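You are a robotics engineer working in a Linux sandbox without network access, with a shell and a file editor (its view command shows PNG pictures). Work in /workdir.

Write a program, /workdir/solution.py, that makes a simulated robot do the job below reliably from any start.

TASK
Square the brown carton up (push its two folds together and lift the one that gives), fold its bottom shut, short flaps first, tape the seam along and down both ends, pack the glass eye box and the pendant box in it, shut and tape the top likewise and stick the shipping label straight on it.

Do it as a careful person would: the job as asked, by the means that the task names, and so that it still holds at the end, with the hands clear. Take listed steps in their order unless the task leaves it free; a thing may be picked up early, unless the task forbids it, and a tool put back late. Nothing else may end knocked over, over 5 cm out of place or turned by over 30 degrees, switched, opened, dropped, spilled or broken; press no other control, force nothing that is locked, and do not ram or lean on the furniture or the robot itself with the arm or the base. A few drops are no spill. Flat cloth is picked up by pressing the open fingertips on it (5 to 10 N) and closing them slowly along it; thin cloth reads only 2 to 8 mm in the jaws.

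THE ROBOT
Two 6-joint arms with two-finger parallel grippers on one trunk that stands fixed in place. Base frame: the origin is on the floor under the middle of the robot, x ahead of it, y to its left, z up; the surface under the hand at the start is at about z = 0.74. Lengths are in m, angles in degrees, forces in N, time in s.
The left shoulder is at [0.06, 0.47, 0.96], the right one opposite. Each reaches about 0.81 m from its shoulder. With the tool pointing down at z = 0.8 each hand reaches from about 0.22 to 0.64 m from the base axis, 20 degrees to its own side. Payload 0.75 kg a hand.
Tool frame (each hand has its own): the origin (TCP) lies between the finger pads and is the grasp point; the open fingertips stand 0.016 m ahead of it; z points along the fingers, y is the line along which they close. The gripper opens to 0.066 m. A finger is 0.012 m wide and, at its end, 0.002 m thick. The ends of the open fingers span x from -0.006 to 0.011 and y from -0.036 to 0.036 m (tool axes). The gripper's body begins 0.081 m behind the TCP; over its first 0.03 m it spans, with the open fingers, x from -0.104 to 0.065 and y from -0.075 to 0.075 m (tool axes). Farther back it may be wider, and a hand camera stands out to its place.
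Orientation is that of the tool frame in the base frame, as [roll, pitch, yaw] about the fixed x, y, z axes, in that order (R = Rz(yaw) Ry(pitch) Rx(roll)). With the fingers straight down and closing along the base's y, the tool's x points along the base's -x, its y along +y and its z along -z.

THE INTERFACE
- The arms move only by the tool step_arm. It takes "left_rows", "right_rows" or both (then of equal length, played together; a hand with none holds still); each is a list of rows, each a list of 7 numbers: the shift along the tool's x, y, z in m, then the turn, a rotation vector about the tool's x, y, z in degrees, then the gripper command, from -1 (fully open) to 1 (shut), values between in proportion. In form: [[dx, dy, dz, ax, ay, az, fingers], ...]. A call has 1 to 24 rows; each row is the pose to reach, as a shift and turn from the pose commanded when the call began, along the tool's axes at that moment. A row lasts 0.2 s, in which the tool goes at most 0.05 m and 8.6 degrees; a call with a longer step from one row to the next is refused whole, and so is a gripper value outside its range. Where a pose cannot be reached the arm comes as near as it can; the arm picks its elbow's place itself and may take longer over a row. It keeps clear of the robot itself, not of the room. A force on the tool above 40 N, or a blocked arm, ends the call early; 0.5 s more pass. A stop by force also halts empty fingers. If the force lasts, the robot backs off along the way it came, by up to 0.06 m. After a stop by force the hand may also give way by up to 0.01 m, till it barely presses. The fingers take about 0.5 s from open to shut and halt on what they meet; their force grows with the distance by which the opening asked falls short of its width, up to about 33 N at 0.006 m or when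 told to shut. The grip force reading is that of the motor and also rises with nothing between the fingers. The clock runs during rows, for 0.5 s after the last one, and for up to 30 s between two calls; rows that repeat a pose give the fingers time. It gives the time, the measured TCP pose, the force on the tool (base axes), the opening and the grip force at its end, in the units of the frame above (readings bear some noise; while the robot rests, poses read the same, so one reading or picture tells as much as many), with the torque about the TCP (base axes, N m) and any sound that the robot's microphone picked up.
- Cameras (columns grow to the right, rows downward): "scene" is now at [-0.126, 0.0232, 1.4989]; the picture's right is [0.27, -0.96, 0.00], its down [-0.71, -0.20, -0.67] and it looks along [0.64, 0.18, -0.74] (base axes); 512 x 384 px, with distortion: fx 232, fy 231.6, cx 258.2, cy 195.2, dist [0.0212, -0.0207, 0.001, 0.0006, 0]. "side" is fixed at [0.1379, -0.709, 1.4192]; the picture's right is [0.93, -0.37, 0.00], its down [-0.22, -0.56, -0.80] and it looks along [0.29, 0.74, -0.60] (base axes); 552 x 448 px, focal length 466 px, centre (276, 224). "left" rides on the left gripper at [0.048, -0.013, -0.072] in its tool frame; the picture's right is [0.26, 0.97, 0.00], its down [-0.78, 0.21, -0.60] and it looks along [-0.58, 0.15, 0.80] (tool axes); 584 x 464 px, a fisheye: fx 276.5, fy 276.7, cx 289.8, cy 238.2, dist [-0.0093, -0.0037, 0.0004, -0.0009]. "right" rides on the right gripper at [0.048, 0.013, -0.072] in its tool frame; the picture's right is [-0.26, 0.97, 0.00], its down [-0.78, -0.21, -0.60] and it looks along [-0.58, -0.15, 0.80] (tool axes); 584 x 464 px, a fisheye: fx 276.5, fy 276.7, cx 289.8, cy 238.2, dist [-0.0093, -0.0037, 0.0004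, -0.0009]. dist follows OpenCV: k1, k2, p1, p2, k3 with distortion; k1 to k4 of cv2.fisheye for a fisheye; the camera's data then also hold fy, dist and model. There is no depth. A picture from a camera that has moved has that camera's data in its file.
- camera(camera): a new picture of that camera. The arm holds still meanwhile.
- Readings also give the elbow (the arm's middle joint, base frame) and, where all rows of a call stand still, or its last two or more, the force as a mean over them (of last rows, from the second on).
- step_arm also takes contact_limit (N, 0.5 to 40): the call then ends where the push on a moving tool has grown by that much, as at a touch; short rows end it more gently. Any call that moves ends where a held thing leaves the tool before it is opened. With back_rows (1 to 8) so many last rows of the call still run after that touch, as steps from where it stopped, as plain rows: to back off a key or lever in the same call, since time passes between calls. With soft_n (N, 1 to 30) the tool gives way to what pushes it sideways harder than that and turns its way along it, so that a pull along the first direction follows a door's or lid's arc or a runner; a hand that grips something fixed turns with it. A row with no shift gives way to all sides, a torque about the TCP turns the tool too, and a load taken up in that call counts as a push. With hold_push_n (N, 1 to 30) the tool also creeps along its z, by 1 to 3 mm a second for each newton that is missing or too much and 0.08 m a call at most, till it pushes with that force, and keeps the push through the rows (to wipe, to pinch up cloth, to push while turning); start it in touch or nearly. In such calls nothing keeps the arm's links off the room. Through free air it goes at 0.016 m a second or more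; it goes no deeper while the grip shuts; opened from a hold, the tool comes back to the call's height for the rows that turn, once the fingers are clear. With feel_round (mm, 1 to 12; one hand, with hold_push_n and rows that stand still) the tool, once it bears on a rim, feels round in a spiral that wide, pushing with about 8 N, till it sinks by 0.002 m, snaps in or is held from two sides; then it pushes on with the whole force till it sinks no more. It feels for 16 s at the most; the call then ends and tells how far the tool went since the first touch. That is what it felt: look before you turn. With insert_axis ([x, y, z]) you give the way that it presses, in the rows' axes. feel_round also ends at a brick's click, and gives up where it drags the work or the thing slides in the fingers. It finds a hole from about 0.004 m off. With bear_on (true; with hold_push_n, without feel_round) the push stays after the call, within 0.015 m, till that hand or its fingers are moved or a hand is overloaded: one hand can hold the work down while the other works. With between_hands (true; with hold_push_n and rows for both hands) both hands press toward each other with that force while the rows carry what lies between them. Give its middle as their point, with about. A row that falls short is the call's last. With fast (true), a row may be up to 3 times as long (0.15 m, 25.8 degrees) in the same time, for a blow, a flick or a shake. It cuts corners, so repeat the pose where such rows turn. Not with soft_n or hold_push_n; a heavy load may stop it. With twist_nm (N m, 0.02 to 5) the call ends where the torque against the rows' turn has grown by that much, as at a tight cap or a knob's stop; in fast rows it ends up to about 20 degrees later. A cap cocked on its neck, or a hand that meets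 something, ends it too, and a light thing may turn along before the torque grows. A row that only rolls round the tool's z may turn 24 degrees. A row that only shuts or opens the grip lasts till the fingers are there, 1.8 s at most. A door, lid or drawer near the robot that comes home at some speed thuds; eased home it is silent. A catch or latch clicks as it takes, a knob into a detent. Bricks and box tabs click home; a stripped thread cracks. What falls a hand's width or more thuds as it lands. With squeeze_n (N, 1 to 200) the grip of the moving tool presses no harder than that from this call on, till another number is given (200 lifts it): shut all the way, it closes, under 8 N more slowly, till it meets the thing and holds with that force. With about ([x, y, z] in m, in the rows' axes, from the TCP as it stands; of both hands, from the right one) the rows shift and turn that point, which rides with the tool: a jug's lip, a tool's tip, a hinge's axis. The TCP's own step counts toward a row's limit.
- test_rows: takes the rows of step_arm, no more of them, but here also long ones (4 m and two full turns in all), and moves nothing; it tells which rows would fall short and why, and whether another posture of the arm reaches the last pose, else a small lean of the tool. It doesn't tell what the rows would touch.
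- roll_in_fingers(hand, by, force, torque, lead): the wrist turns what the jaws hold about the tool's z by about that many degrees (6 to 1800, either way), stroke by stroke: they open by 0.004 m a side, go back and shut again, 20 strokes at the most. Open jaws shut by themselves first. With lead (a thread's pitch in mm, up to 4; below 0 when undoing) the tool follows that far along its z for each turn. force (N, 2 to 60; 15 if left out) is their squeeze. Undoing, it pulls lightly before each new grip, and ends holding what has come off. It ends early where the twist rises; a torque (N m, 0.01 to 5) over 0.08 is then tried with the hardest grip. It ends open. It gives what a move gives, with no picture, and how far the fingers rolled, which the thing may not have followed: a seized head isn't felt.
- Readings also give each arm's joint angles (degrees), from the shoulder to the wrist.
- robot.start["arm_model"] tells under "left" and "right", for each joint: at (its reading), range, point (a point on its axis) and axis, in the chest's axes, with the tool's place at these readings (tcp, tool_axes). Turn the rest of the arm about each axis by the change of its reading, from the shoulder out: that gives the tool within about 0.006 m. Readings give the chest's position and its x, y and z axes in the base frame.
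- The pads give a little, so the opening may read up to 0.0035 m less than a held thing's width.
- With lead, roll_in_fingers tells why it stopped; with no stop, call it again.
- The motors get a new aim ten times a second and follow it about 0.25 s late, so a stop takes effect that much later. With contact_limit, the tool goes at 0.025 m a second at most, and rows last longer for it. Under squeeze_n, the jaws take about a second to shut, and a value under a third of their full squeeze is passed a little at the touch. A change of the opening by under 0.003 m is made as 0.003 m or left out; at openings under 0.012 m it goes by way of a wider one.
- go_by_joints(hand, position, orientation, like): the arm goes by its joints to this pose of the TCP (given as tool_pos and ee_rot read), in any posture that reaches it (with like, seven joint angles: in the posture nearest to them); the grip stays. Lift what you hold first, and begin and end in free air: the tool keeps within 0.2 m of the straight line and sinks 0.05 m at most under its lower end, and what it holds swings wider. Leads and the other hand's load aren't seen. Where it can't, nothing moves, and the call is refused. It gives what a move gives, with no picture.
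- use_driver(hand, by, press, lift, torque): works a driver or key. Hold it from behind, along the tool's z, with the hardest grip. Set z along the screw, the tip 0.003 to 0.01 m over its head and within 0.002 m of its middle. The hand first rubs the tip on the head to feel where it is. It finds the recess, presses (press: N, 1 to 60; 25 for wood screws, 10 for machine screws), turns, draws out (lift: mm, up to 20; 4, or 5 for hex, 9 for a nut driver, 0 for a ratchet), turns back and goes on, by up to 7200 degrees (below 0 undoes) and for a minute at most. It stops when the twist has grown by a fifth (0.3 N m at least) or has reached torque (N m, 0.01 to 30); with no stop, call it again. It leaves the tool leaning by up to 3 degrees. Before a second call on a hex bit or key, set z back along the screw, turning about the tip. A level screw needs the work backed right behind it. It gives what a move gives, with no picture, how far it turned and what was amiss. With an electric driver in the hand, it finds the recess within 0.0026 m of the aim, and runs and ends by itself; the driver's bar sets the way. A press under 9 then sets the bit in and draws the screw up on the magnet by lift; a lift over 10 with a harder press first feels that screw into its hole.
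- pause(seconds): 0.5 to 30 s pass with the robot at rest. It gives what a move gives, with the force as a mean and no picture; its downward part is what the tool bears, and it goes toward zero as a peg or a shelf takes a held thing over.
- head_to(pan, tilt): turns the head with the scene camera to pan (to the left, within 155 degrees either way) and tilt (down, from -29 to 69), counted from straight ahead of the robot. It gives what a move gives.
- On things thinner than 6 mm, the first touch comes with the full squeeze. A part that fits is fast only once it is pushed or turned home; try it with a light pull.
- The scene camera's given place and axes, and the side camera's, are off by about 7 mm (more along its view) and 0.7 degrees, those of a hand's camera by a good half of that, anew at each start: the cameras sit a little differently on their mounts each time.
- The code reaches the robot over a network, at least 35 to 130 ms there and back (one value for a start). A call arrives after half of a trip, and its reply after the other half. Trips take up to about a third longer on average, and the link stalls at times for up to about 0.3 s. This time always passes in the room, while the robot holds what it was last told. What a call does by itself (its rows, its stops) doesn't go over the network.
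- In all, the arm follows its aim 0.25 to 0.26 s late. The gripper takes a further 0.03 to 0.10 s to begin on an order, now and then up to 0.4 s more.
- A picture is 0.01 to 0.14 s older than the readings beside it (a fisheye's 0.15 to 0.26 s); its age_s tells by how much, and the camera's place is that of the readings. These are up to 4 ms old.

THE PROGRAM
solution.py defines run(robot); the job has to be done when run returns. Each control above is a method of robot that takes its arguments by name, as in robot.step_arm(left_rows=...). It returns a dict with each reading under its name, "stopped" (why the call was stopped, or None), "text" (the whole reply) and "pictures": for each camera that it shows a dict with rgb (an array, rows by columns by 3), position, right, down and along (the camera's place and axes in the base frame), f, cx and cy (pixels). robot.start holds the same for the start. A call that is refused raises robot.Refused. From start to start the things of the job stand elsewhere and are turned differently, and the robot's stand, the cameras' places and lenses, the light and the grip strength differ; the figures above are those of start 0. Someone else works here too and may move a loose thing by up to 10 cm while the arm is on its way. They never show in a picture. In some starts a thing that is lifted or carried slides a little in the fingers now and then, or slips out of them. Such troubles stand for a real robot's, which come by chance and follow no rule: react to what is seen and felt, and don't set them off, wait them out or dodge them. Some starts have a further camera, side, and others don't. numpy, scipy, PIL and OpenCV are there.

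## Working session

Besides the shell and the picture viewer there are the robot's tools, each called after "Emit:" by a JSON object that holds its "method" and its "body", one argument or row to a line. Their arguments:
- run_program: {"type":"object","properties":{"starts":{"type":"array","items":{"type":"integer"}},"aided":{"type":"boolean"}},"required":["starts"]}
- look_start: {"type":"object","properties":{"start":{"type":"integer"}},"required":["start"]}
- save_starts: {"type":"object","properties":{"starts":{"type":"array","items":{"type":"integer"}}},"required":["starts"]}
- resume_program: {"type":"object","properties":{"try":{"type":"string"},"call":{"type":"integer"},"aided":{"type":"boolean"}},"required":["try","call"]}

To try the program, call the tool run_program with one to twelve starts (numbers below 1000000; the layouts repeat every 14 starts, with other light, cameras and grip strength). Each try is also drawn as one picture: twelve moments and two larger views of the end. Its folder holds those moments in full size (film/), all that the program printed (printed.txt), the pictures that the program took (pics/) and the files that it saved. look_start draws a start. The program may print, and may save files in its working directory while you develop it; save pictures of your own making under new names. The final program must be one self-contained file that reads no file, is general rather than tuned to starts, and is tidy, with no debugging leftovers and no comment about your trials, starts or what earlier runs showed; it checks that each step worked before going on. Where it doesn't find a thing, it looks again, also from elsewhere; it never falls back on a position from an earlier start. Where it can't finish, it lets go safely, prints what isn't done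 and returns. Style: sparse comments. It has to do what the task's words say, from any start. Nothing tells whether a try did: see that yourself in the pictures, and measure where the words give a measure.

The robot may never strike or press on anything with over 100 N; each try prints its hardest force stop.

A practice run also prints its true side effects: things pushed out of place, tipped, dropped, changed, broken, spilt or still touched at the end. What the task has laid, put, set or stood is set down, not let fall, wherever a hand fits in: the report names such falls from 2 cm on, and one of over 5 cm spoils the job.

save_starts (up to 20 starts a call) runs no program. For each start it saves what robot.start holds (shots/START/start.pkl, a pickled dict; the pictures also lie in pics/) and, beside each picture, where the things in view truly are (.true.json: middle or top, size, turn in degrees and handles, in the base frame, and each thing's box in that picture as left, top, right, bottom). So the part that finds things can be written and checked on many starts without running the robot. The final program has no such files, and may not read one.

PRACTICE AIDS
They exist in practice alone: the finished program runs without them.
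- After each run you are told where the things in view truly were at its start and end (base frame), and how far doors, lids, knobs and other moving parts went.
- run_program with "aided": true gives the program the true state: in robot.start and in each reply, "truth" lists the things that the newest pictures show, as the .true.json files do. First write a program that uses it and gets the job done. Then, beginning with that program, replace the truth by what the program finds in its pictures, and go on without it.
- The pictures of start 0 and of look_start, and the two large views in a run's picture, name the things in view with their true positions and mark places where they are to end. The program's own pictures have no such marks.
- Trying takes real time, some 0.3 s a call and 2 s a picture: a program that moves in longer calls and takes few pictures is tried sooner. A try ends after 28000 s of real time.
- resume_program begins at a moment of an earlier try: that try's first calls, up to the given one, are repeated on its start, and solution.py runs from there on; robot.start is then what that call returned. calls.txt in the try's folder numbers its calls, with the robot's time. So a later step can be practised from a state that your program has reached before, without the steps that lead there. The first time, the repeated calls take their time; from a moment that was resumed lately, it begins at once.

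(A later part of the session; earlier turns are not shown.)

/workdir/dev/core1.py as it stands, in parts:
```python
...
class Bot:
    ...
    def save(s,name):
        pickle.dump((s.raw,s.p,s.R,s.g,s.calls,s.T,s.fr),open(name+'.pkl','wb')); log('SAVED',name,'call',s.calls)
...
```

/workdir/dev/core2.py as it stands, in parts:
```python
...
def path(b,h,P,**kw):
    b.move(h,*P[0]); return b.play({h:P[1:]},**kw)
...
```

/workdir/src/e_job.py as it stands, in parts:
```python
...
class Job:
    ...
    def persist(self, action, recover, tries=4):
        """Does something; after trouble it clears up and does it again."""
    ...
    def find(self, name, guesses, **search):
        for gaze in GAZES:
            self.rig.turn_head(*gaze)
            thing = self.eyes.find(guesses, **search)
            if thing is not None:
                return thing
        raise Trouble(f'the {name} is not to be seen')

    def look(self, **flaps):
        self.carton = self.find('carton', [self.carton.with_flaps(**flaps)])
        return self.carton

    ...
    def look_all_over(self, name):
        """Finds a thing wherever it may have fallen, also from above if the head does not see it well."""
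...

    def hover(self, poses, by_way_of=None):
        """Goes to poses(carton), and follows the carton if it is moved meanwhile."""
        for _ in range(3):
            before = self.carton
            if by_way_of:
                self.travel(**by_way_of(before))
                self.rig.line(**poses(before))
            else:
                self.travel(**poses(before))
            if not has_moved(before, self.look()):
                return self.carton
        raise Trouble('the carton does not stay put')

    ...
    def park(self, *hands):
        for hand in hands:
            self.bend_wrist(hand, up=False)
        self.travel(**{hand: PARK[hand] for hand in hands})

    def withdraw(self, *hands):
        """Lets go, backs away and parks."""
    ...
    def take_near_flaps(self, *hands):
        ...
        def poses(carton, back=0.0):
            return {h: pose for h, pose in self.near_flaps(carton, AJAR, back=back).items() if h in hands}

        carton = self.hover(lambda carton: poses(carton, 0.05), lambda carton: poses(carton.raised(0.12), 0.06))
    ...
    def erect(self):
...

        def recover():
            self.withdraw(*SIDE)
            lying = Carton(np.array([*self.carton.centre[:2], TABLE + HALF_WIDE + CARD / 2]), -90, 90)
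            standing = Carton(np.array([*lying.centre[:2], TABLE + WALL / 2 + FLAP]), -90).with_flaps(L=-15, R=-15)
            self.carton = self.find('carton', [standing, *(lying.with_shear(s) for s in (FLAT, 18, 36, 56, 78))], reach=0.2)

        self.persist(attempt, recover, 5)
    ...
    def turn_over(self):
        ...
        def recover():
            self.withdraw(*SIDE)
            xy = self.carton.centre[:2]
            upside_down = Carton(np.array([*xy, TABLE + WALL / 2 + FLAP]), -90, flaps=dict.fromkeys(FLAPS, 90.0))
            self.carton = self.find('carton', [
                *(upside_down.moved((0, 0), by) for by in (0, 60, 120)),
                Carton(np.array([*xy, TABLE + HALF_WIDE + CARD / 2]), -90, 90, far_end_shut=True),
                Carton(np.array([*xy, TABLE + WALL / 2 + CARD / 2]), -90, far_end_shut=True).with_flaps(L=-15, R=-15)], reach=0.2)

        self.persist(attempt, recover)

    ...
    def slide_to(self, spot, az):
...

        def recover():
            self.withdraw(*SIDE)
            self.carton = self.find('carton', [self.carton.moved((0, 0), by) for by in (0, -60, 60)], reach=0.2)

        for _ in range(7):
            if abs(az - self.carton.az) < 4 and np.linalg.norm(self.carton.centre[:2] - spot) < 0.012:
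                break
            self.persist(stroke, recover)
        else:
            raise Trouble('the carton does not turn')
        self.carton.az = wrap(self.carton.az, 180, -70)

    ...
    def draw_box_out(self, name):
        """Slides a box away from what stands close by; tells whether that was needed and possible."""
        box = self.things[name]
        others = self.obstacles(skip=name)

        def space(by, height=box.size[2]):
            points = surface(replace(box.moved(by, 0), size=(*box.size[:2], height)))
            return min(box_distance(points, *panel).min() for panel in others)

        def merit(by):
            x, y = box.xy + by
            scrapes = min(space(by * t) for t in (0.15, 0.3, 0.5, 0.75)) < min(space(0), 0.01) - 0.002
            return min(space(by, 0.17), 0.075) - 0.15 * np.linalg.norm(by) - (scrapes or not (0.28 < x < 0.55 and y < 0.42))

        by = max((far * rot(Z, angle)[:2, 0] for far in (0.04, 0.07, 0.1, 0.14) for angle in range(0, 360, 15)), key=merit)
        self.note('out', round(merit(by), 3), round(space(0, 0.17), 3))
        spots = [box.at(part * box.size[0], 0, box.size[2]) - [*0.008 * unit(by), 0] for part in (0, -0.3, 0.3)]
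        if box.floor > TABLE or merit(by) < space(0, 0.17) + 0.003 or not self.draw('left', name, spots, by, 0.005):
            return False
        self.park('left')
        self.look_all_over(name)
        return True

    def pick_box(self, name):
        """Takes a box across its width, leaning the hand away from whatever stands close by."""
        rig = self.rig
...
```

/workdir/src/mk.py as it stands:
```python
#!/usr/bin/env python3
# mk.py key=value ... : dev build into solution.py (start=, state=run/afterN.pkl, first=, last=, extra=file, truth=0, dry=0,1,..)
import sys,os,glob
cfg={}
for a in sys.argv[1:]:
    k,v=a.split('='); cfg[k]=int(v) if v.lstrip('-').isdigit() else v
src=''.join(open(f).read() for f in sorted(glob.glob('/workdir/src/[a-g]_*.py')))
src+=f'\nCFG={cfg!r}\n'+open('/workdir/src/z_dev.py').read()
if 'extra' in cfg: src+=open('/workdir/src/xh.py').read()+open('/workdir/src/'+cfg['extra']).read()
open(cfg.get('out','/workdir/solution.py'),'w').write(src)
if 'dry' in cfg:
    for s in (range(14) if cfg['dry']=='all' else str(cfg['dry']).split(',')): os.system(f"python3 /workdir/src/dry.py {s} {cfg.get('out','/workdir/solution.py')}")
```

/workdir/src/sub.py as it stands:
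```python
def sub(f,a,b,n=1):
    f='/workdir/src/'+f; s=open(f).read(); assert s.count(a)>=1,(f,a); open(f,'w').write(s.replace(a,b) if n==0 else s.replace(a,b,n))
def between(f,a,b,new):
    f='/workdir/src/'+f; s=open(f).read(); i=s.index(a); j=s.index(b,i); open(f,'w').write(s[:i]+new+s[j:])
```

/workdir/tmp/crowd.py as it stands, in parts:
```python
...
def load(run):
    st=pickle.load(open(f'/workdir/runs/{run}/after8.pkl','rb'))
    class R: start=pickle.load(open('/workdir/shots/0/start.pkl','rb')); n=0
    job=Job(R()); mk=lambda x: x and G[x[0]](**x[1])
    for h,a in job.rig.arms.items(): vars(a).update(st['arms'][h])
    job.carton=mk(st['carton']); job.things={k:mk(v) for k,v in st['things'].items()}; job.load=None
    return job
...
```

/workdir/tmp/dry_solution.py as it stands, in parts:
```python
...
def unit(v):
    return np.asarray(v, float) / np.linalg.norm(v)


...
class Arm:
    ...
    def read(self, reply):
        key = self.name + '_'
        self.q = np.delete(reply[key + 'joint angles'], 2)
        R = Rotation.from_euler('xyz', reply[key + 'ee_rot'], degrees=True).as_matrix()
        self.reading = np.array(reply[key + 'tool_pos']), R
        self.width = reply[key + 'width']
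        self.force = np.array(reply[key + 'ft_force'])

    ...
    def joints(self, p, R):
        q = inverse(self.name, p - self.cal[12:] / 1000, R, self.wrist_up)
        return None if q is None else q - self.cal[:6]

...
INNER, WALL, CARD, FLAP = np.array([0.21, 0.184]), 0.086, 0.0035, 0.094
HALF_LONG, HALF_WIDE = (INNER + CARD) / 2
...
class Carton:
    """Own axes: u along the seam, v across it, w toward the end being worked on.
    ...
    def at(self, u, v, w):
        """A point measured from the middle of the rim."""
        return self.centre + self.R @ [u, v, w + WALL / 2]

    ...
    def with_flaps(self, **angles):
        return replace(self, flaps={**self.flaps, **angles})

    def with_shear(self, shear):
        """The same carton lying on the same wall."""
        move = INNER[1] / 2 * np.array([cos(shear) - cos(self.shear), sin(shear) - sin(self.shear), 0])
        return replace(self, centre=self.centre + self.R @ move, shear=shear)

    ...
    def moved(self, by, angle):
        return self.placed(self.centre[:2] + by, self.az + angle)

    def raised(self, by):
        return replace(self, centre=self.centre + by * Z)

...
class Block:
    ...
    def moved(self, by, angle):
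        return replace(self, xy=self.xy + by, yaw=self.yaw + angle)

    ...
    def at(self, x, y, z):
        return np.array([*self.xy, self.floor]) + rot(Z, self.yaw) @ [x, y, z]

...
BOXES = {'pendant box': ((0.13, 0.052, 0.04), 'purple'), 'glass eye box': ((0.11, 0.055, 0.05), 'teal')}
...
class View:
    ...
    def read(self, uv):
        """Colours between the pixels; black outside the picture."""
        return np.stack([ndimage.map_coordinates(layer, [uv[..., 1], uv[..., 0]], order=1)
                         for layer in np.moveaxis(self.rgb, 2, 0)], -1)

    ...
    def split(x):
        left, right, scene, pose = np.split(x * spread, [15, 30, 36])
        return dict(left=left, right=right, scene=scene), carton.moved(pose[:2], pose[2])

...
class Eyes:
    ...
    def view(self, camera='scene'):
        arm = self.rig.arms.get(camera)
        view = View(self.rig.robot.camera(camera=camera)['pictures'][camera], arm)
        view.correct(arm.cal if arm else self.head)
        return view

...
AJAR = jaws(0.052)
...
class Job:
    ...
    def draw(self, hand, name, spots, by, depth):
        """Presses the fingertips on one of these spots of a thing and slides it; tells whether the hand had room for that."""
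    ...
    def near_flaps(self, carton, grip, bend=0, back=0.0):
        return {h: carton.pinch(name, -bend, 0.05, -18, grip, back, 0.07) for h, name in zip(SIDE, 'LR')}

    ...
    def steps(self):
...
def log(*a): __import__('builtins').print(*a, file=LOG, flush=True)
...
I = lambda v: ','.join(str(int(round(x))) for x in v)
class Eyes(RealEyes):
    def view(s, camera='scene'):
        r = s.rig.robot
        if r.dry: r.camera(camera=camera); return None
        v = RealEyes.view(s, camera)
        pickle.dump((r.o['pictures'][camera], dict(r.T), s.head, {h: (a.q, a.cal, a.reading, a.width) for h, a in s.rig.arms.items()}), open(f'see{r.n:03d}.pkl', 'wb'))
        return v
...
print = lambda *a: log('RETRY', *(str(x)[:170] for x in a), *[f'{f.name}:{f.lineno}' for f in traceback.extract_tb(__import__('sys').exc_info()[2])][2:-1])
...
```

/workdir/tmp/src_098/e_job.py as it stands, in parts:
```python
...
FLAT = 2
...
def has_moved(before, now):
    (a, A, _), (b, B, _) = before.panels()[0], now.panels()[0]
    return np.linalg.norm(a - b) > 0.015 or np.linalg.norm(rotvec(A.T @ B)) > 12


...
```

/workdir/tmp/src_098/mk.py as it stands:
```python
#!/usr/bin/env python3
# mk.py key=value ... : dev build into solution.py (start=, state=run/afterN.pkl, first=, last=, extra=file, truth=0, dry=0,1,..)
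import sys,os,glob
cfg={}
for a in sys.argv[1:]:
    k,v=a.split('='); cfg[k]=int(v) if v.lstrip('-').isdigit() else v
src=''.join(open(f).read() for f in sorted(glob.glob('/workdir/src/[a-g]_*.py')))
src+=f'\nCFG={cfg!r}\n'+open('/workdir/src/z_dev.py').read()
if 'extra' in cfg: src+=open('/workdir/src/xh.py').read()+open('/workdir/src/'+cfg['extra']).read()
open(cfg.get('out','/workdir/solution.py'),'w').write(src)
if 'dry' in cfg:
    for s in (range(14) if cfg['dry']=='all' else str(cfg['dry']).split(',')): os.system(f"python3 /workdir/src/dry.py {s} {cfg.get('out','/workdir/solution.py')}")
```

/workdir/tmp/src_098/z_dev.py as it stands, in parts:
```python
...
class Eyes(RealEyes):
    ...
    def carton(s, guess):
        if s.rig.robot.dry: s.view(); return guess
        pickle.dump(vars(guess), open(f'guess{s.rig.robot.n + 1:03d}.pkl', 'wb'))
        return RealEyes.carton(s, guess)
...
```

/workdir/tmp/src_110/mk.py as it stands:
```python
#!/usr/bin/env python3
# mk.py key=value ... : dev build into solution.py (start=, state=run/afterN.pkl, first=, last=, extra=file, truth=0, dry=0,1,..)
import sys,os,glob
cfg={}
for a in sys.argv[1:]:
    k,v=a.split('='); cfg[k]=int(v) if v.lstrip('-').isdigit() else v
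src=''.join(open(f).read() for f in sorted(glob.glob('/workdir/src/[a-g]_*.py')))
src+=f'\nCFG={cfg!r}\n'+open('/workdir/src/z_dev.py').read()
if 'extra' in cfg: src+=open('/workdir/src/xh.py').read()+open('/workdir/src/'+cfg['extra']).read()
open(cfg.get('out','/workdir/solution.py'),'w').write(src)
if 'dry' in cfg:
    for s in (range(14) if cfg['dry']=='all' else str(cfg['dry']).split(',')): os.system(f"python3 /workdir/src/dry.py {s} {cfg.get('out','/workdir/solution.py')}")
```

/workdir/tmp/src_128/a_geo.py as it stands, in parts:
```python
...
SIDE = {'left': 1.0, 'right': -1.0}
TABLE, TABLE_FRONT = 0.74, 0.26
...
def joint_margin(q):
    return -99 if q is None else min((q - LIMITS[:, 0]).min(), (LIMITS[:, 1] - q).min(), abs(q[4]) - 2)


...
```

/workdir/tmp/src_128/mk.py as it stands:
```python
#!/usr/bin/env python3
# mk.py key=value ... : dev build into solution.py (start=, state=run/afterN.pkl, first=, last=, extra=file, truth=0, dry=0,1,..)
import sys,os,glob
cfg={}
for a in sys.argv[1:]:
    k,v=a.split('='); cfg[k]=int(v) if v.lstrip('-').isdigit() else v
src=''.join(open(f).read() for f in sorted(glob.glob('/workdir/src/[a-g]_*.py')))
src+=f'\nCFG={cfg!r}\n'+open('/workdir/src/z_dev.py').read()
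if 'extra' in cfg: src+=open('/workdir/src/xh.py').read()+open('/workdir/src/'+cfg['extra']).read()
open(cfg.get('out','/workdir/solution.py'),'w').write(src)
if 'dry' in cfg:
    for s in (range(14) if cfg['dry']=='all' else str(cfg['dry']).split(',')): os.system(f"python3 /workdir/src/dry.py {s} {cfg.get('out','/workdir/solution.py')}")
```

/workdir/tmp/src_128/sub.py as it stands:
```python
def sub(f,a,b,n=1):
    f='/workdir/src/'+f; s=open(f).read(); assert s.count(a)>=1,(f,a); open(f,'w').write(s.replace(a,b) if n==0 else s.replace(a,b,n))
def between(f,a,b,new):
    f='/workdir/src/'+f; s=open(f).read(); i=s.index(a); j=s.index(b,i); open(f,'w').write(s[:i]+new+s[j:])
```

View /workdir/tmp/m.png

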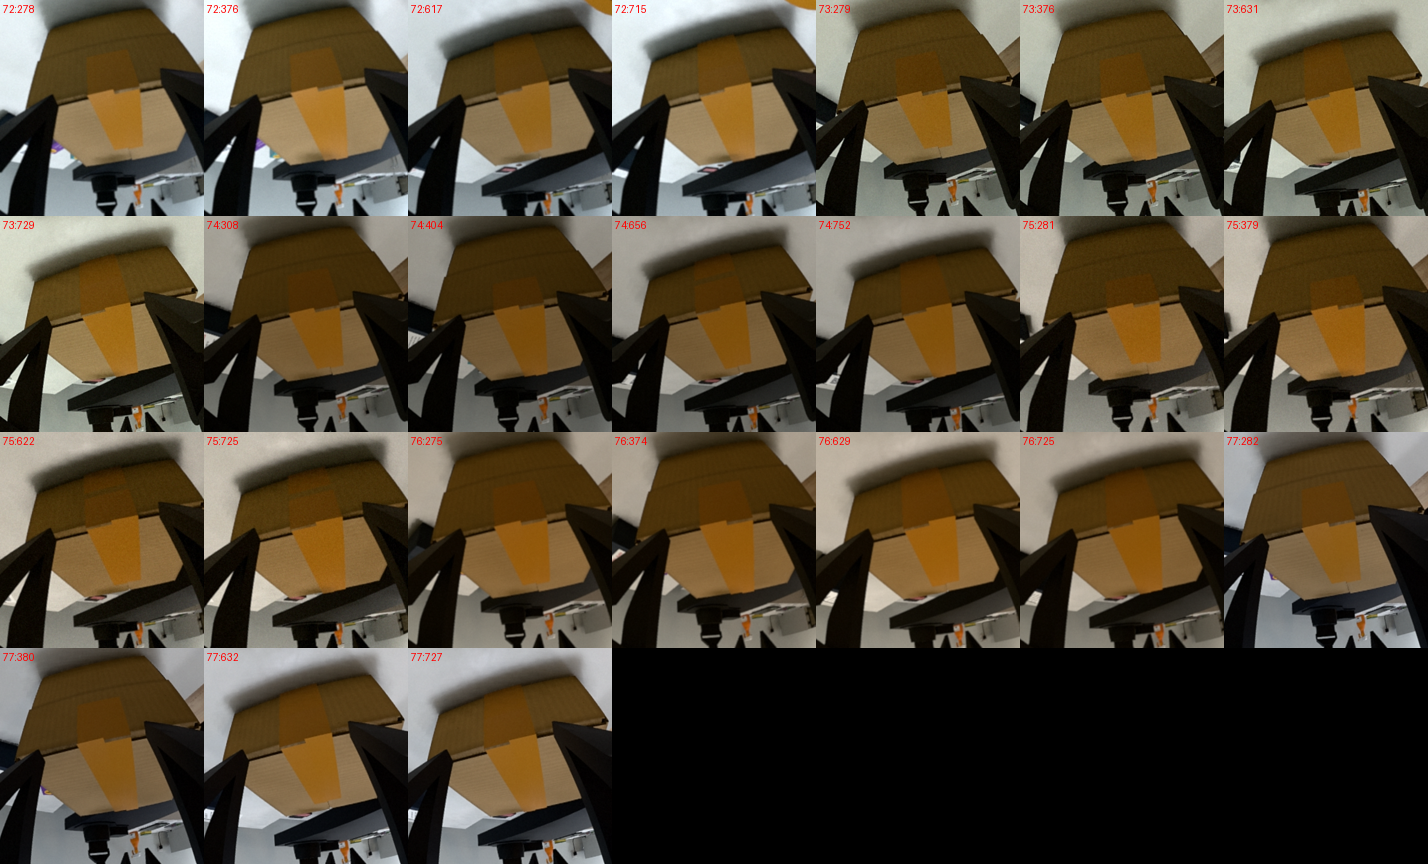

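```bash
cd /workdir; sed -n 88,150p runs/131_start74/calls.txt | awk '{printf "%s:%s:%s ", $1,$2,substr($4,1,4)}' | cut -c1-1200; echo; ls runs/131_start74/pics | grep png | awk -F_ '$1>85 && $1<175' | tr '\n' ' '; cat > tmp/rch.py <<'E'
exec(open('/workdir/tmp/crowd.py').read().split("def trial")[0])
job=load('129_start70'); arm=job.rig.right
for a in job.rig.arms.values(): a.wrist_up=False
for sh in (90,75):
  for y in (-0.19,-0.17,-0.15):
    for x in (0.35,0.36,0.37,0.38,0.39):
        row=[]
        for az in (-96,-90,-84):
            c=Carton(np.array([x,y,TABLE+HALF_WIDE+CARD/2]),az,90).with_shear(sh)
            ps=[job.near_flaps(c.raised(0.12),AJAR,back=0.06),job.near_flaps(c,AJAR,back=0.05),job.near_flaps(c,AJAR)]
            row.append('/'.join(' '.join(f"{joint_margin(job.rig.arms[h].joints(*p[h][:2])):.0f}" for p in ps) for h in SIDE))
        if y==-0.17 or x==0.36: print(sh,x,y,row, np.round(ps[1]['right'][0],3))
E
python3 tmp/rch.py; grep -n "def joint_margin" -B3 -A8 src/a_geo.py
```

```text
88:167.4:step 89:168.8:step 90:168.8:came 91:171.1:step 92:176.4:step 93:179.8:step 94:181.1:step 95:182.6:step 96:182.6:came 97:185.1:step 98:186.8:step 99:189.3:step 100:190.6:step 101:196.2:step 102:198.5:step 103:200.1:step 104:200.1:came 105:202.9:step 106:204.7:step 107:206.2:step 108:208.9:step 109:214.1:step 110:215.1:step 111:215.1:came 112:225.0:step 113:225.0:came 114:228.0:step 115:230.3:step 116:235.8:step 117:241.1:step 118:242.5:step 119:244.4:step 120:245.6:step 121:246.9:step 122:247.0:came 123:249.8:step 124:255.2:step 125:258.1:step 126:259.1:step 127:260.5:step 128:260.5:came 129:263.1:step 130:265.1:step 131:267.4:step 132:268.8:step 133:274.2:step 134:276.8:step 135:278.2:step 136:278.2:came 137:281.2:step 138:283.0:step 139:283.0:came 140:285.7:step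 141:288.4:step 142:301.0:paus 143:303.7:step 144:303.8:came 145:306.0:step 146:311.5:step 147:314.1:step 148:315.6:step 149:317.0:step 150:318.4:step 

109_scene.png 116_scene.png 125_scene.png 133_scene.png 135_scene.png 145_scene.png 152_scene.png 161_scene.png 164_scene.png 170_scene.png 90 0.36 -0.19 ['33 22 20/27 18 14', '23 15 14/30 15 10', '-99 3 5/24 12 6'] [ 0.215 -0.313  0.901]
90 0.35 -0.17 ['37 26 23/27 20 17', '28 19 18/30 17 13', '16 10 11/27 14 9'] [ 0.205 -0.293  0.901]
90 0.36 -0.17 ['37 26 23/28 21 17', '29 19 18/32 18 13', '17 10 11/27 14 9'] [ 0.215 -0.293  0.901]
90 0.37 -0.17 ['37 26 23/30 21 17', '29 19 18/33 18 13', '17 10 11/26 14 9'] [ 0.225 -0.293  0.901]
90 0.38 -0.17 ['37 26 23/31 21 17', '29 19 18/32 18 13', '18 11 11/26 14 9'] [ 0.235 -0.293  0.901]
90 0.39 -0.17 ['37 26 23/33 21 17', '29 19 18/32 18 13', '18 11 11/26 14 9'] [ 0.245 -0.293  0.901]
90 0.36 -0.15 ['41 29 26/29 23 19', '33 23 22/33 20 16', '24 15 15/30 16 12'] [ 0.215 -0.273  0.901]
75 0.36 -0.19 ['16 9 7/25 -5 1', '-99 -99 -99/20 -0 7', '-99 -99 -99/15 3 5'] [ 0.22  -0.353  0.895]
75 0.35 -0.17 ['23 14 12/25 -7 -2', '-99 2 3/24 -3 3', '-99 -99 -99/18 2 8'] [ 0.21  -0.333  0.895]
75 0.36 -0.17 ['23 14 12/27 -7 -2', '-99 3 4/23 -3 3', '-99 -99 -99/17 2 9'] [ 0.22  -0.333  0.895]
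75 0.37 -0.17 ['23 14 12/29 -7 -2', '-99 3 3/23 -3 3', '-99 -99 -99/17 3 8'] [ 0.23  -0.333  0.895]
75 0.38 -0.17 ['23 14 12/29 -7 -2', '5 3 3/22 -3 3', '-99 -99 -99/17 3 8'] [ 0.24  -0.333  0.895]
75 0.39 -0.17 ['24 14 12/28 -7 -2', '6 3 3/22 -2 3', '-99 -99 -99/16 3 7'] [ 0.25  -0.333  0.895]
75 0.36 -0.15 ['28 18 17/29 -0 -5', '17 10 10/26 -5 -0', '-99 -99 -2/20 -1 5'] [ 0.22  -0.313  0.895]
129-    return R if excess <= 0 else rot(np.cross(R[:, 2], way), min(excess, most)) @ R
130-
131-
132:def joint_margin(q):
133-    return -99 if q is None else min((q - LIMITS[:, 0]).min(), (LIMITS[:, 1] - q).min(), abs(q[4]) - 2)
134-
135-
136-def box_points(low, high, gap):
137-    grid = [np.linspace(a, b, int(np.ceil((b - a) / gap)) + 1) for a, b in zip(low, high)]
138-    P = np.stack(np.meshgrid(*grid), -1).reshape(-1, 3)
139-    return P[(np.isclose(P, low) | np.isclose(P, high)).any(1)]
140-
```

```bash
cd /workdir; grep -n "def pinch" -A14 src/c_things.py; for d in runs/11[34]_* runs/129_*; do sed -n '/STEP 1 /,/STEP 2 /p' $d/log.txt 2>/dev/null | grep SEE | sed -E 's/.*az(-?[0-9]+)\.[0-9] sh([0-9]+).*TRUE sh([0-9]+).*/\1:\2(\3)/' | tr '\n' ' '; echo $d; done | cut -c1-160; python3 - <<'E'
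from PIL import Image,ImageDraw
fs=[f'/workdir/runs/131_start74/pics/{n:03d}_scene.png' for n in (109,116,125,133)]
import glob,os
fs=sorted(glob.glob('/workdir/runs/131_start74/pics/*_scene.png'),key=lambda f:int(os.path.basename(f).split('_')[0]))
fs=[f for f in fs if 80<int(os.path.basename(f).split('_')[0])<172]
W=Image.new('RGB',(5*280,220*((len(fs)+4)//5)))
for i,f in enumerate(fs):
    im=Image.open(f).convert('RGB').crop((190,110,400,275)).resize((280,220)); ImageDraw.Draw(im).text((3,3),f.split('/')[-1],fill=(255,0,0)); W.paste(im,(i%5*280,i//5*220))
W.save('/workdir/tmp/m.png')
E
```

```text
42:    def pinch(self, name, angle, aside, lean, grip, back=0.0, radius=0.074):
43-        """Jaws round a short flap, aside from its middle and leaning along its edge."""
44-        hinge, up, _, crease = self.hinge(name, angle)
45-        R = frame(crease * sin(lean) - up * cos(lean), np.cross(up, crease))
46-        return hinge + up * radius + crease * aside - back * R[:, 2], R, grip
47-
48-    def push(self, name, angle, radius, aside, R, grip=SHUT, off=0.003):
49-        """Fingertip on the outer face of a flap."""
50-        hinge, up, inner, crease = self.hinge(name, angle)
51-        return by_tip(hinge + up * radius + crease * aside - inner * off, R, grip)
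52-
53-    def on_wall(self, toward, aside, gap, lift=0.0):
54-        """Open fingers against the wall that lies behind the heading `toward`, in the carton's axes."""
55-        half = (HALF_WIDE if toward % 180 else HALF_LONG) + CARD / 2
56-        return by_tip(self.at(*rot(Z, toward) @ [-half - gap, aside, lift - 0.022]), self.R @ tool(toward, 28), OPEN)
-96:2(2) -89:88(88) -89:87(88) -90:85(85) -90:85(85) -90:89(88) -87:89(89) runs/113_start32
-89:2(2) -89:89(89) -88:89(89) -89:87(87) -89:87(87) -89:90(89) -87:89(90) runs/113_start35
-90:2(2) -89:87(88) -89:87(88) -90:85(85) -90:85(85) -91:90(89) -86:89(89) runs/113_start37
-91:2(2) -88:88(89) -88:88(88) -87:86(86) -87:86(86) -87:89(88) -86:89(89) runs/113_start38
-90:2(2) -91:2(2) -91:2(2) -87:89(90) -86:88(89) -87:86(86) -86:87(86) -87:90(89) -86:87(88) runs/113_start39
-89:2(2) -89:87(87) -89:87(87) -89:86(84) -89:86(84) -90:89(87) -86:88(88) runs/113_start40
-89:2(2) -90:88(88) -90:87(87) -90:89(85) -90:89(86) -90:89(90) -86:88(88) runs/114_start41
-90:2(2) -89:88(89) -88:88(88) -88:86(86) -88:86(87) -89:89(88) -86:87(88) runs/114_start42
-88:2(2) -90:89(88) -91:89(87) -93:88(86) -92:88(86) -92:90(89) -86:89(90) runs/114_start43
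-107:2(2) -108:2(2) -108:2(2) -90:87(87) -90:87(87) -90:85(85) -90:86(85) -90:90(88) -86:89(89) runs/114_start47
-80:2(2) -90:87(87) -89:87(87) -89:86(85) -89:86(85) -90:90(88) -85:88(89) runs/114_start48
-90:2(2) -89:85(85) -89:85(85) -88:84(83) -88:84(83) -89:90(89) -85:89(89) runs/114_start50
-90:2(2) -90:87(87) -90:87(87) -90:84(83) -90:84(83) -92:90(88) -85:89(89) runs/114_start51
-90:2(2) -87:89(89) -87:88(89) -86:87(86) -86:87(87) -87:90(89) -85:88(89) runs/114_start53
-89:2(2) -88:88(89) -88:88(88) -88:87(86) -88:87(86) -87:90(88) -86:88(89) runs/129_start70
```

View /workdir/tmp/m.png

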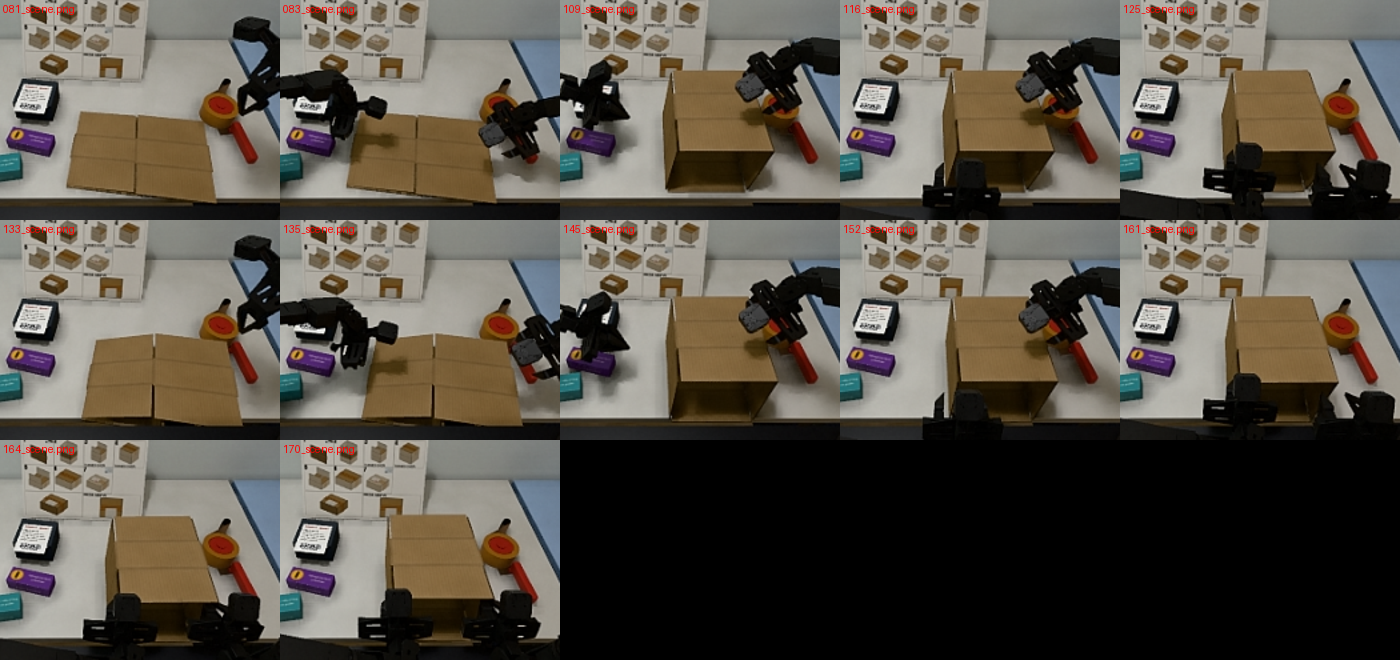

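```bash
cd /workdir/src; cat > /tmp/ed.py <<'E'
from sub import *
f='e_job.py'
sub(f,'''            return {h: pose for h, pose in self.near_flaps(carton, AJAR, back=back).items() if h in hands}
''','''            """The jaws stay upright, since following a leaning wall would straighten the wrist."""
            leaning, square = (self.near_flaps(shape, AJAR, back=back) for shape in (carton, carton.with_shear(90)))
            return {h: (leaning[h][0], square[h][1], AJAR) for h in hands}
''')
E
PYTHONPATH=. python3 /tmp/ed.py; python3 mk.py out=/workdir/tmp/off_solution.py; cd ..; grep -n "def with_shear" -A8 src/c_things.py; python3 - <<'E'
s=open('tmp/rch.py').read()
s=s.replace("ps=[job.near_flaps(c.raised(0.12),AJAR,back=0.06),job.near_flaps(c,AJAR,back=0.05),job.near_flaps(c,AJAR)]","f=lambda c,b:{h:(job.near_flaps(c,AJAR,back=b)[h][0],job.near_flaps(c.with_shear(90),AJAR,back=b)[h][1]) for h in SIDE}; ps=[f(c.raised(0.12),0.06),f(c,0.05),f(c,0)]").replace("(90,75)","(83,75,65)").replace("(0.35,0.36,0.37,0.38,0.39)","(0.36,0.42)").replace("x,y,TABLE+HALF_WIDE+CARD/2]),az,90).with_shear(sh)","x,y,TABLE+HALF_WIDE+CARD/2]),az,90).with_shear(sh)")
exec(s)
E
```

```text
67:    def with_shear(self, shear):
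68-        """The same carton lying on the same wall."""
69-        move = INNER[1] / 2 * np.array([cos(shear) - cos(self.shear), sin(shear) - sin(self.shear), 0])
70-        return replace(self, centre=self.centre + self.R @ move, shear=shear)
71-
72-    def placed(self, xy, az):
73-        return replace(self, centre=np.array([xy[0], xy[1], self.centre[2]]), az=az)
74-
75-    def moved(self, by, angle):
83 0.36 -0.19 ['28 18 16/26 16 12', '16 10 9/27 13 7', '-99 -99 -5/21 9 3'] [ 0.217 -0.332  0.9  ]
83 0.36 -0.17 ['33 22 20/27 18 14', '23 15 14/30 15 10', '-99 3 5/23 11 6'] [ 0.217 -0.312  0.9  ]
83 0.42 -0.17 ['33 22 19/35 19 16', '24 15 13/28 15 11', '6 4 5/23 11 7'] [ 0.277 -0.312  0.9  ]
83 0.36 -0.15 ['37 26 24/28 20 17', '29 19 18/32 17 13', '17 10 11/26 14 9'] [ 0.217 -0.292  0.9  ]
75 0.36 -0.19 ['22 13 12/24 13 8', '-99 1 2/23 9 3', '-99 -99 -99/17 4 -7'] [ 0.22  -0.353  0.895]
75 0.36 -0.17 ['27 18 16/26 15 11', '15 9 9/26 11 6', '-99 -99 -5/20 7 1'] [ 0.22  -0.333  0.895]
75 0.42 -0.17 ['28 18 15/31 15 12', '17 9 8/24 11 7', '-99 -99 -8/19 6 4'] [ 0.28  -0.333  0.895]
75 0.36 -0.15 ['32 22 20/27 17 13', '23 14 14/29 14 9', '-99 2 5/22 9 4'] [ 0.22  -0.313  0.895]
65 0.36 -0.19 ['11 5 4/22 7 1', '-99 -99 -99/18 1 -4', '-99 -99 -99/13 -2 3'] [ 0.222 -0.379  0.885]
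65 0.36 -0.17 ['19 11 10/24 9 4', '-99 -4 -0/21 4 -8', '-99 -99 -99/15 -7 -2'] [ 0.222 -0.359  0.885]
65 0.42 -0.17 ['20 11 9/25 9 6', '-99 -3 -2/19 3 1', '-99 -99 -99/14 -8 -8'] [ 0.282 -0.359  0.885]
65 0.36 -0.15 ['25 15 15/26 12 8', '12 6 7/24 7 2', '-99 -99 -99/17 1 -7'] [ 0.222 -0.339  0.885]
```

```bash
cd /workdir; cat runs/*/printed.txt 2>/dev/null | grep -i "trying again\|Stopped" | sed -E 's/row [0-9]+/row N/; s/\[[^]]*\]//; s/at [0-9]+ N/at N/' | cut -c1-90 | sort | uniq -c | sort -rn | head -20; echo; for d in runs/10[0-9]_* runs/11[0-6]_*; do grep -H "^RETRY" $d/log.txt 2>/dev/null; done | sed -E 's/runs\/([0-9]+_start[0-9]+)\/log.txt:RETRY//; s/row [0-9]+/row N/; s/\[[^]]*\]//; s/ [a-z_<>]+:[0-9]+//g' | cut -c1-70 | sort | uniq -c | sort -rn | head -20
```

```text
     14 the tape does not cover the seam and the end; trying again
      9 the tape did not tear off where it should; trying again
      5 stopped in row N (left hand): the force on the tool passed its limit at N (the readings ar
      4 the tape did not come over the rim; trying again
      4 stopped in row N (right hand): the held thing left the tool; the commanded pose is now the
      1 {'stopped': None, 'text': 'left hand would fall short: row N (row 1: joint 2 at its end (1
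      1 the tape did not take on the end wall; trying again
      1 the right hand cannot reach ; trying again
      1 the carton did not open; trying again
      1 dict_keys() dict_keys([])
      1 Stopped: stopped in row N (left hand): the force on the tool passed its limit at N (the re
      1     s.o=o=s.r.step_arm(**rows,**kw); s.calls+=1; s.upd(o); why=o

     15  the tape gun is not to be seen; trying again
     13  the tape did not take on the end wall; trying again
     10  stopped in row N (right hand): the held thing left the tool; the comm
      9  the tape did not tear off where it should; trying again
      6  the tape did not come over the rim; trying again
      5  the tape gun hangs askew; trying again
      5  the glass eye box does not stay put; trying again
      3  the carton does not stay put; trying again
      3  the carton did not open; trying again
      2  the tape does not cover the seam and the end; trying again
      2  stopped in row N (right hand): the arm was blocked; the commanded pos
      2  stopped in row N (left hand): the force on the tool passed its limit 
      2  no take
      1  the right hand cannot reach ; trying again
      1  the carton is not to be seen; trying again
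      1  stopped in row N (right hand): the force on the tool passed its limit
      1  stopped in row N (left hand): the arm was blocked (hand on something 
```

```bash
cd /workdir; grep -l "carton does not stay put" runs/*/log.txt; for f in $(grep -l "carton does not stay put" runs/*/log.txt | head -2); do grep -B14 -m1 "carton does not stay put" $f | grep -E "SEE|STEP|RETRY" | cut -c1-150; done; python3 - <<'E'
# did any non-box thing ever jump between consecutive sightings before it was touched?
import glob,pickle,os,numpy as np
for d in sorted(glob.glob('/workdir/runs/*')):
    fs=sorted(glob.glob(d+'/see*.pkl'),key=lambda f:int(os.path.basename(f)[3:-4]))
    if not fs or int(os.path.basename(fs[0])[3:-4])>10: continue
    first={};out={}
    for f in fs:
        n=int(os.path.basename(f)[3:-4])
        try: T=pickle.load(open(f,'rb'))[1]
        except Exception: break
        for k,lim in (('brown carton',70),('red tape gun',195),('label feeder',2000)):
            if k in T and n<lim:
                c=np.array(T[k]['centre']); first.setdefault(k,c)
                if np.linalg.norm(c-first[k])>0.02: out.setdefault(k,(n,np.round(c-first[k],3)))
    print(os.path.basename(d)[:11],out or '', end='; ')
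E
```

```text
runs/109_start38/log.txt
  SEE 807 s q0.83/0.38 (329,-82,785) az-173.9 sh91.5 L91 R94 F93 K92 | e-49,-9,0 a-0.9 TRUE sh92 L90 R90 F90 K90 t90
  SEE 809 s q0.82/0.73 (371,-77,785) az-173.8 sh91.8 L91 R94 F93 K92 | e-7,-4,0 a-0.8 TRUE sh92 L90 R90 F90 K90 t90
  SEE 811 s q0.82/0.38 (329,-82,785) az-173.8 sh91.5 L91 R94 F94 K93 | e-48,-9,0 a-0.8 TRUE sh92 L90 R90 F90 K90 t90
RETRY the carton does not stay put; trying again
052_start0 ; 053_start0 {'brown carton': (19, array([0.007, 0.01 , 0.025]))}; 054_start0 {'brown carton': (20, array([0.011, 0.016, 0.035]))}; 055_start0 ; 093_start0 {'brown carton': (25, array([ 0.   , -0.034,  0.007]))}; 095_start0 ; 095_start1 ; 095_start3 ; 098_start10 ; 098_start11 ; 098_start12 ; 098_start13 ; 098_start2 ; 098_start3 ; 098_start4 ; 098_start5 ; 098_start6 ; 098_start7 ; 098_start8 ; 098_start9 ; 099_start1 ; 099_start10 ; 099_start11 ; 099_start13 ; 099_start17 ; 099_start18 ; 099_start2 ; 099_start23 ; 099_start26 ; 099_start5 ; 099_start6 ; 099_start7 ; 109_start17 ; 109_start30 ; 109_start32 ; 109_start35 ; 109_start37 ; 109_start38 ; 109_start39 ; 109_start40 ; 113_start32 ; 113_start35 ; 113_start37 ; 113_start38 ; 113_start39 ; 113_start40 ; 114_start41 ; 114_start42 ; 114_start43 ; 114_start47 ; 114_start48 ; 114_start50 ; 114_start51 ; 114_start53 ; 116_start48 ; 116_start54 ; 116_start56 ; 116_start59 ; 129_start70 ; 
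```

```bash
cd /workdir; python3 - <<'E'
import glob,pickle,os,re,numpy as np
for d in sorted(glob.glob('/workdir/runs/*')):
    fs=sorted(glob.glob(d+'/see*.pkl'),key=lambda f:int(os.path.basename(f)[3:-4]))
    if not fs or int(d.split('/')[-1][:3])<98 or int(d.split('/')[-1][:3]) in range(118,128): continue
    saved=[(int(m[2]),int(m[1])) for m in re.finditer(r'SAVED after(\d+) call (\d+)',open(d+'/log.txt').read())]
    last={};out=[]
    for f in fs:
        n=int(os.path.basename(f)[3:-4])
        try: T=pickle.load(open(f,'rb'))[1]
        except Exception: break
        for k in ('glass eye box','pendant box'):
            if k in T:
                c=np.array(T[k]['centre'])
                if k in last and last[k][1]>0.08 and c[1]>0.07 and c[2]<0.77 and np.linalg.norm(c-last[k])>0.015:
                    out.append(f"{k[:3]}@{n}/step{next((s for m,s in saved if m>=n),'?')} {np.int32(1000*last[k][:2])}+{np.int32(1000*(c-last[k])[:2])}")
                last[k]=c
    if out: print(os.path.basename(d),*out)
E
```

```text
098_start11 pen@312/step16 [440 172]+[13 16]
099_start1 pen@506/step10 [426 274]+[50 32]
099_start18 gla@377/step9 [315 233]+[ -9 -22] gla@384/step9 [306 211]+[-26 -65]
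109_start30 gla@458/step9 [254 326]+[18 35] gla@460/step9 [272 362]+[14 29]
109_start32 pen@69/step1 [407 163]+[59 20]
113_start37 pen@69/step1 [298 153]+[ 23 -19]
114_start43 gla@435/step9 [313 257]+[ 14 -55] gla@438/step9 [327 201]+[  7 -29]
116_start54 pen@68/step1 [400 180]+[19 52] pen@90/step1 [420 232]+[17 41]
129_start70 pen@461/step10 [402 206]+[-83  24]
130_start70 pen@435/step? [402 206]+[33 -8] pen@446/step? [436 197]+[-64 120] pen@480/step? [373 318]+[-60  19] pen@493/step? [313 337]+[ 115 -200] pen@510/step? [429 137]+[-23  24] gla@548/step? [297 156]+[ -2 -30] gla@584/step? [291 119]+[-43  98] gla@618/step? [247 216]+[ 90 -57] pen@662/step? [420 165]+[-31 131]
```

```bash
cd /workdir; sed -n '/^class Eyes/,$p' src/d_eyes.py; grep -E "SEE .* s .*(purple|teal)" runs/130_start70/log.txt | cut -c1-90 | head -30
```

```text
class Eyes:
    def __init__(self, rig):
        self.rig, self.head = rig, np.zeros(6)

    def view(self, camera='scene'):
        arm = self.rig.arms.get(camera)
        view = View(self.rig.robot.camera(camera=camera)['pictures'][camera], arm)
        view.correct(arm.cal if arm else self.head)
        return view

    def best_fit(self, guesses, camera, reach=0.12, turns=range(-30, 31, 6), ignore=None):
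        """The thing near one of the guesses, of which the first is the likeliest, and the share of its outline that is seen."""
        view, fits = self.view(camera), []
        if ignore:
            view.blank(ignore)
        for guess in guesses:
            folds = isinstance(guess, Carton) and guess.shear != FLAT
            starts = [view.search(guess, reach, turns)[0]]
            if guess is guesses[0] and has_moved(guess, starts[0]):
                starts.append(guess)
            for start in starts:
                rough, score = view.search(start, 0.03, range(-6, 7, 2), 0.004 if folds else 0.003)
                if score > 0.3:
                    thing, outlines = (fit_carton if folds else fit_rigid)(view, rough)
                    fits.append((share(outlines), score + 0.03 * (guess is guesses[0]), thing))
        seen, score, thing = max(fits, key=lambda fit: fit[0] + fit[1], default=(0, 0, None))
        self.note(view, seen, score, thing)
        return thing, seen

    def find(self, guesses, camera='scene', **search):
        thing, seen = self.best_fit(guesses, camera, **search)
        return thing if seen > 0.25 else None

    def confirm(self, before, hand):
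        """The thing as a hand's camera places it, if that sees enough of it; None if it is no longer there."""
        thing, seen = self.best_fit([before], hand)
        if thing is None or has_moved(before, thing):
            return None
        return thing if seen > 0.25 else before

    def held_gun(self, guess):
        """Fits the gun as it hangs in the jaws, turning it about the place where they hold it."""
        view, held = self.view(), guess.at(*GUN_GRIP)

        def model(x):
            R = guess.R @ turn(x[:3])
            return Gun(held + guess.R @ x[3:] - R @ GUN_GRIP, R)

        gun, outlines = view.fit(model, (3, 3, 4, 0.008, 0.003, 0.005), (10, 6, 3, 2))
        self.note(view, share(outlines), 1, gun)
        return gun if share(outlines) > 0.38 else None
  SEE 424 s q0.77/0.90 purple (407,205,740) y-84 | e5,-1 a1.6
  SEE 435 s q0.86/0.75 purple (441,195,740) y-86 | e5,-2 a1.2
  SEE 446 s q0.76/0.95 purple (376,315,740) y-86 | e4,-2 a0.8
  SEE 466 s q0.75/0.95 purple (377,315,740) y-85 | e4,-3 a1.4
  SEE 480 s q0.76/0.95 purple (318,334,740) y-87 | e5,-3 a-1.4
  SEE 493 s q0.73/0.39 purple (435,137,740) y-85 | e6,0 a0.2
  SEE 495 s q0.76/0.42 purple (437,141,740) y-85 | e8,4 a0.4
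  SEE 510 s q0.79/0.63 purple (410,161,740) y-83 | e5,-1 a1.4
  SEE 536 s q0.79/0.88 teal (303,155,740) y-52 | e6,-1 a-0.1
  SEE 548 s q0.76/0.78 teal (301,125,740) y-51 | e6,-1 a-0.3
  SEE 572 s q0.72/0.70 teal (298,117,740) y-49 | e7,-2 a1.7
  SEE 584 s q0.76/0.66 teal (251,215,740) y-50 | e4,-2 a1.2
  SEE 606 s q0.75/0.63 teal (252,215,740) y-50 | e5,-1 a0.9
  SEE 618 s q0.81/0.72 teal (344,157,740) y-51 | e7,-1 a1.2
  SEE 638 s q0.61/0.52 purple (438,172,740) y-67 | e18,7 a11.0
  SEE 640 s q0.62/0.56 purple (434,172,740) y-72 | e14,7 a5.6
  SEE 646 s q0.63/0.56 purple (440,172,740) y-66 | e20,7 a12.3
  SEE 651 s q0.62/0.61 purple (439,171,740) y-67 | e19,6 a11.1
  SEE 662 s q0.76/0.95 purple (393,295,740) y-77 | e5,-2 a1.2
```

```bash
cd /workdir/src; cat > /tmp/ed.py <<'E'
from sub import *
f='e_job.py'
sub(f,'''    def hover(self, poses, by_way_of=None):
''','''    def find_boxes(self):
        """Finds the boxes that are still to be packed again, and names those that have been moved."""
        before = {name: self.things[name] for name in BOXES if name in self.things}
        for name in before:
            with suppress(Trouble):
                self.look_all_over(name)
        return [name for name, box in before.items() if has_moved(box, self.things[name], 0.03)]

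    def start_over(self, shapes):
        """Takes the hands away, finds the carton in one of these shapes, and slides boxes clear that have been moved."""
        self.withdraw(*SIDE)
        self.carton = self.find('carton', shapes, reach=0.2)
        for name in self.find_boxes():
            self.draw_box_out(name)

    def hover(self, poses, by_way_of=None):
''')
sub(f,'''            self.withdraw(*SIDE)
            lying = Carton(''','''            lying = Carton(''')
sub(f,'''            self.carton = self.find('carton', [standing, *(lying.with_shear(s) for s in (FLAT, 18, 36, 56, 78))], reach=0.2)
''','''            self.start_over([standing, *(lying.with_shear(s) for s in (FLAT, 18, 36, 56, 78))])
''')
sub(f,'''            self.withdraw(*SIDE)
            xy = self.carton.centre[:2]
''','''            xy = self.carton.centre[:2]
''')
sub(f,'''            self.carton = self.find('carton', [
                *(upside''','''            self.start_over([
                *(upside''')
sub(f,'''with_flaps(L=-15, R=-15)], reach=0.2)

        self.persist(attempt, recover)''','''with_flaps(L=-15, R=-15)])

        self.persist(attempt, recover)''')
sub(f,'''        def recover():
            self.withdraw(*SIDE)
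            self.carton = self.find('carton', [self.carton.moved((0, 0), by) for by in (0, -60, 60)], reach=0.2)

''','')
sub(f,'''            self.persist(stroke, recover)
''','''            self.persist(stroke, lambda: self.start_over([self.carton.moved((0, 0), by) for by in (0, -60, 60)]))
''')
sub(f,'''                self.park('left')
                self.look_all_over(name)
                self.draw_box_out(name)

        self.persist(attempt, recover, 6)''','''                self.park('left')
                self.find_boxes()
                self.draw_box_out(name)

        self.find_boxes()
        self.persist(attempt, recover, 6)''')
E
PYTHONPATH=. python3 /tmp/ed.py; cd ..; W=100 ./dr 'ZZZ' | cut -c1-150; cd src; python3 mk.py last=10
```

```text
[0] 
[1] 
[2] 
[3] 
[4] 
[5] 
[6] 
[7] 
[8] 
[9] 
[10] 
[11] 
[12] 
[13] 
```

```bash
cd /workdir/src; cat > x5.py <<'E'
def extra(job):
    r=job.rig.robot; steps=job.steps()
    def where(tag):
        job.eyes.view(); log('BOX',tag,r.n,*[f"{n[:5]} {I(1000*np.array(r.T[n]['centre']))} y{r.T[n]['yaw']} t{r.T[n]['tilt']}" for n in BOXES])
    def put(n,goal):
        stale=job.things[n]
        for _ in range(3):
            b=job.things[n]; by=goal-b.xy
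            if np.linalg.norm(by)<0.008: break
            job.draw('left',n,[b.at(p*b.size[0],0,b.size[2])-[*0.008*unit(by),0] for p in (0,-0.3,0.3)],by,0.005); job.park('left'); job.look_all_over(n)
        job.things[n]=stale; where(f'put{goal}')
    put('pendant box',(0.412,0.149))
    for i in range(1,11):
        log('STEP',i); steps[i][1](); where(i)
E
python3 mk.py state=129_start70/after0.pkl last=0 extra=x5.py
```

```text
(no output)
```

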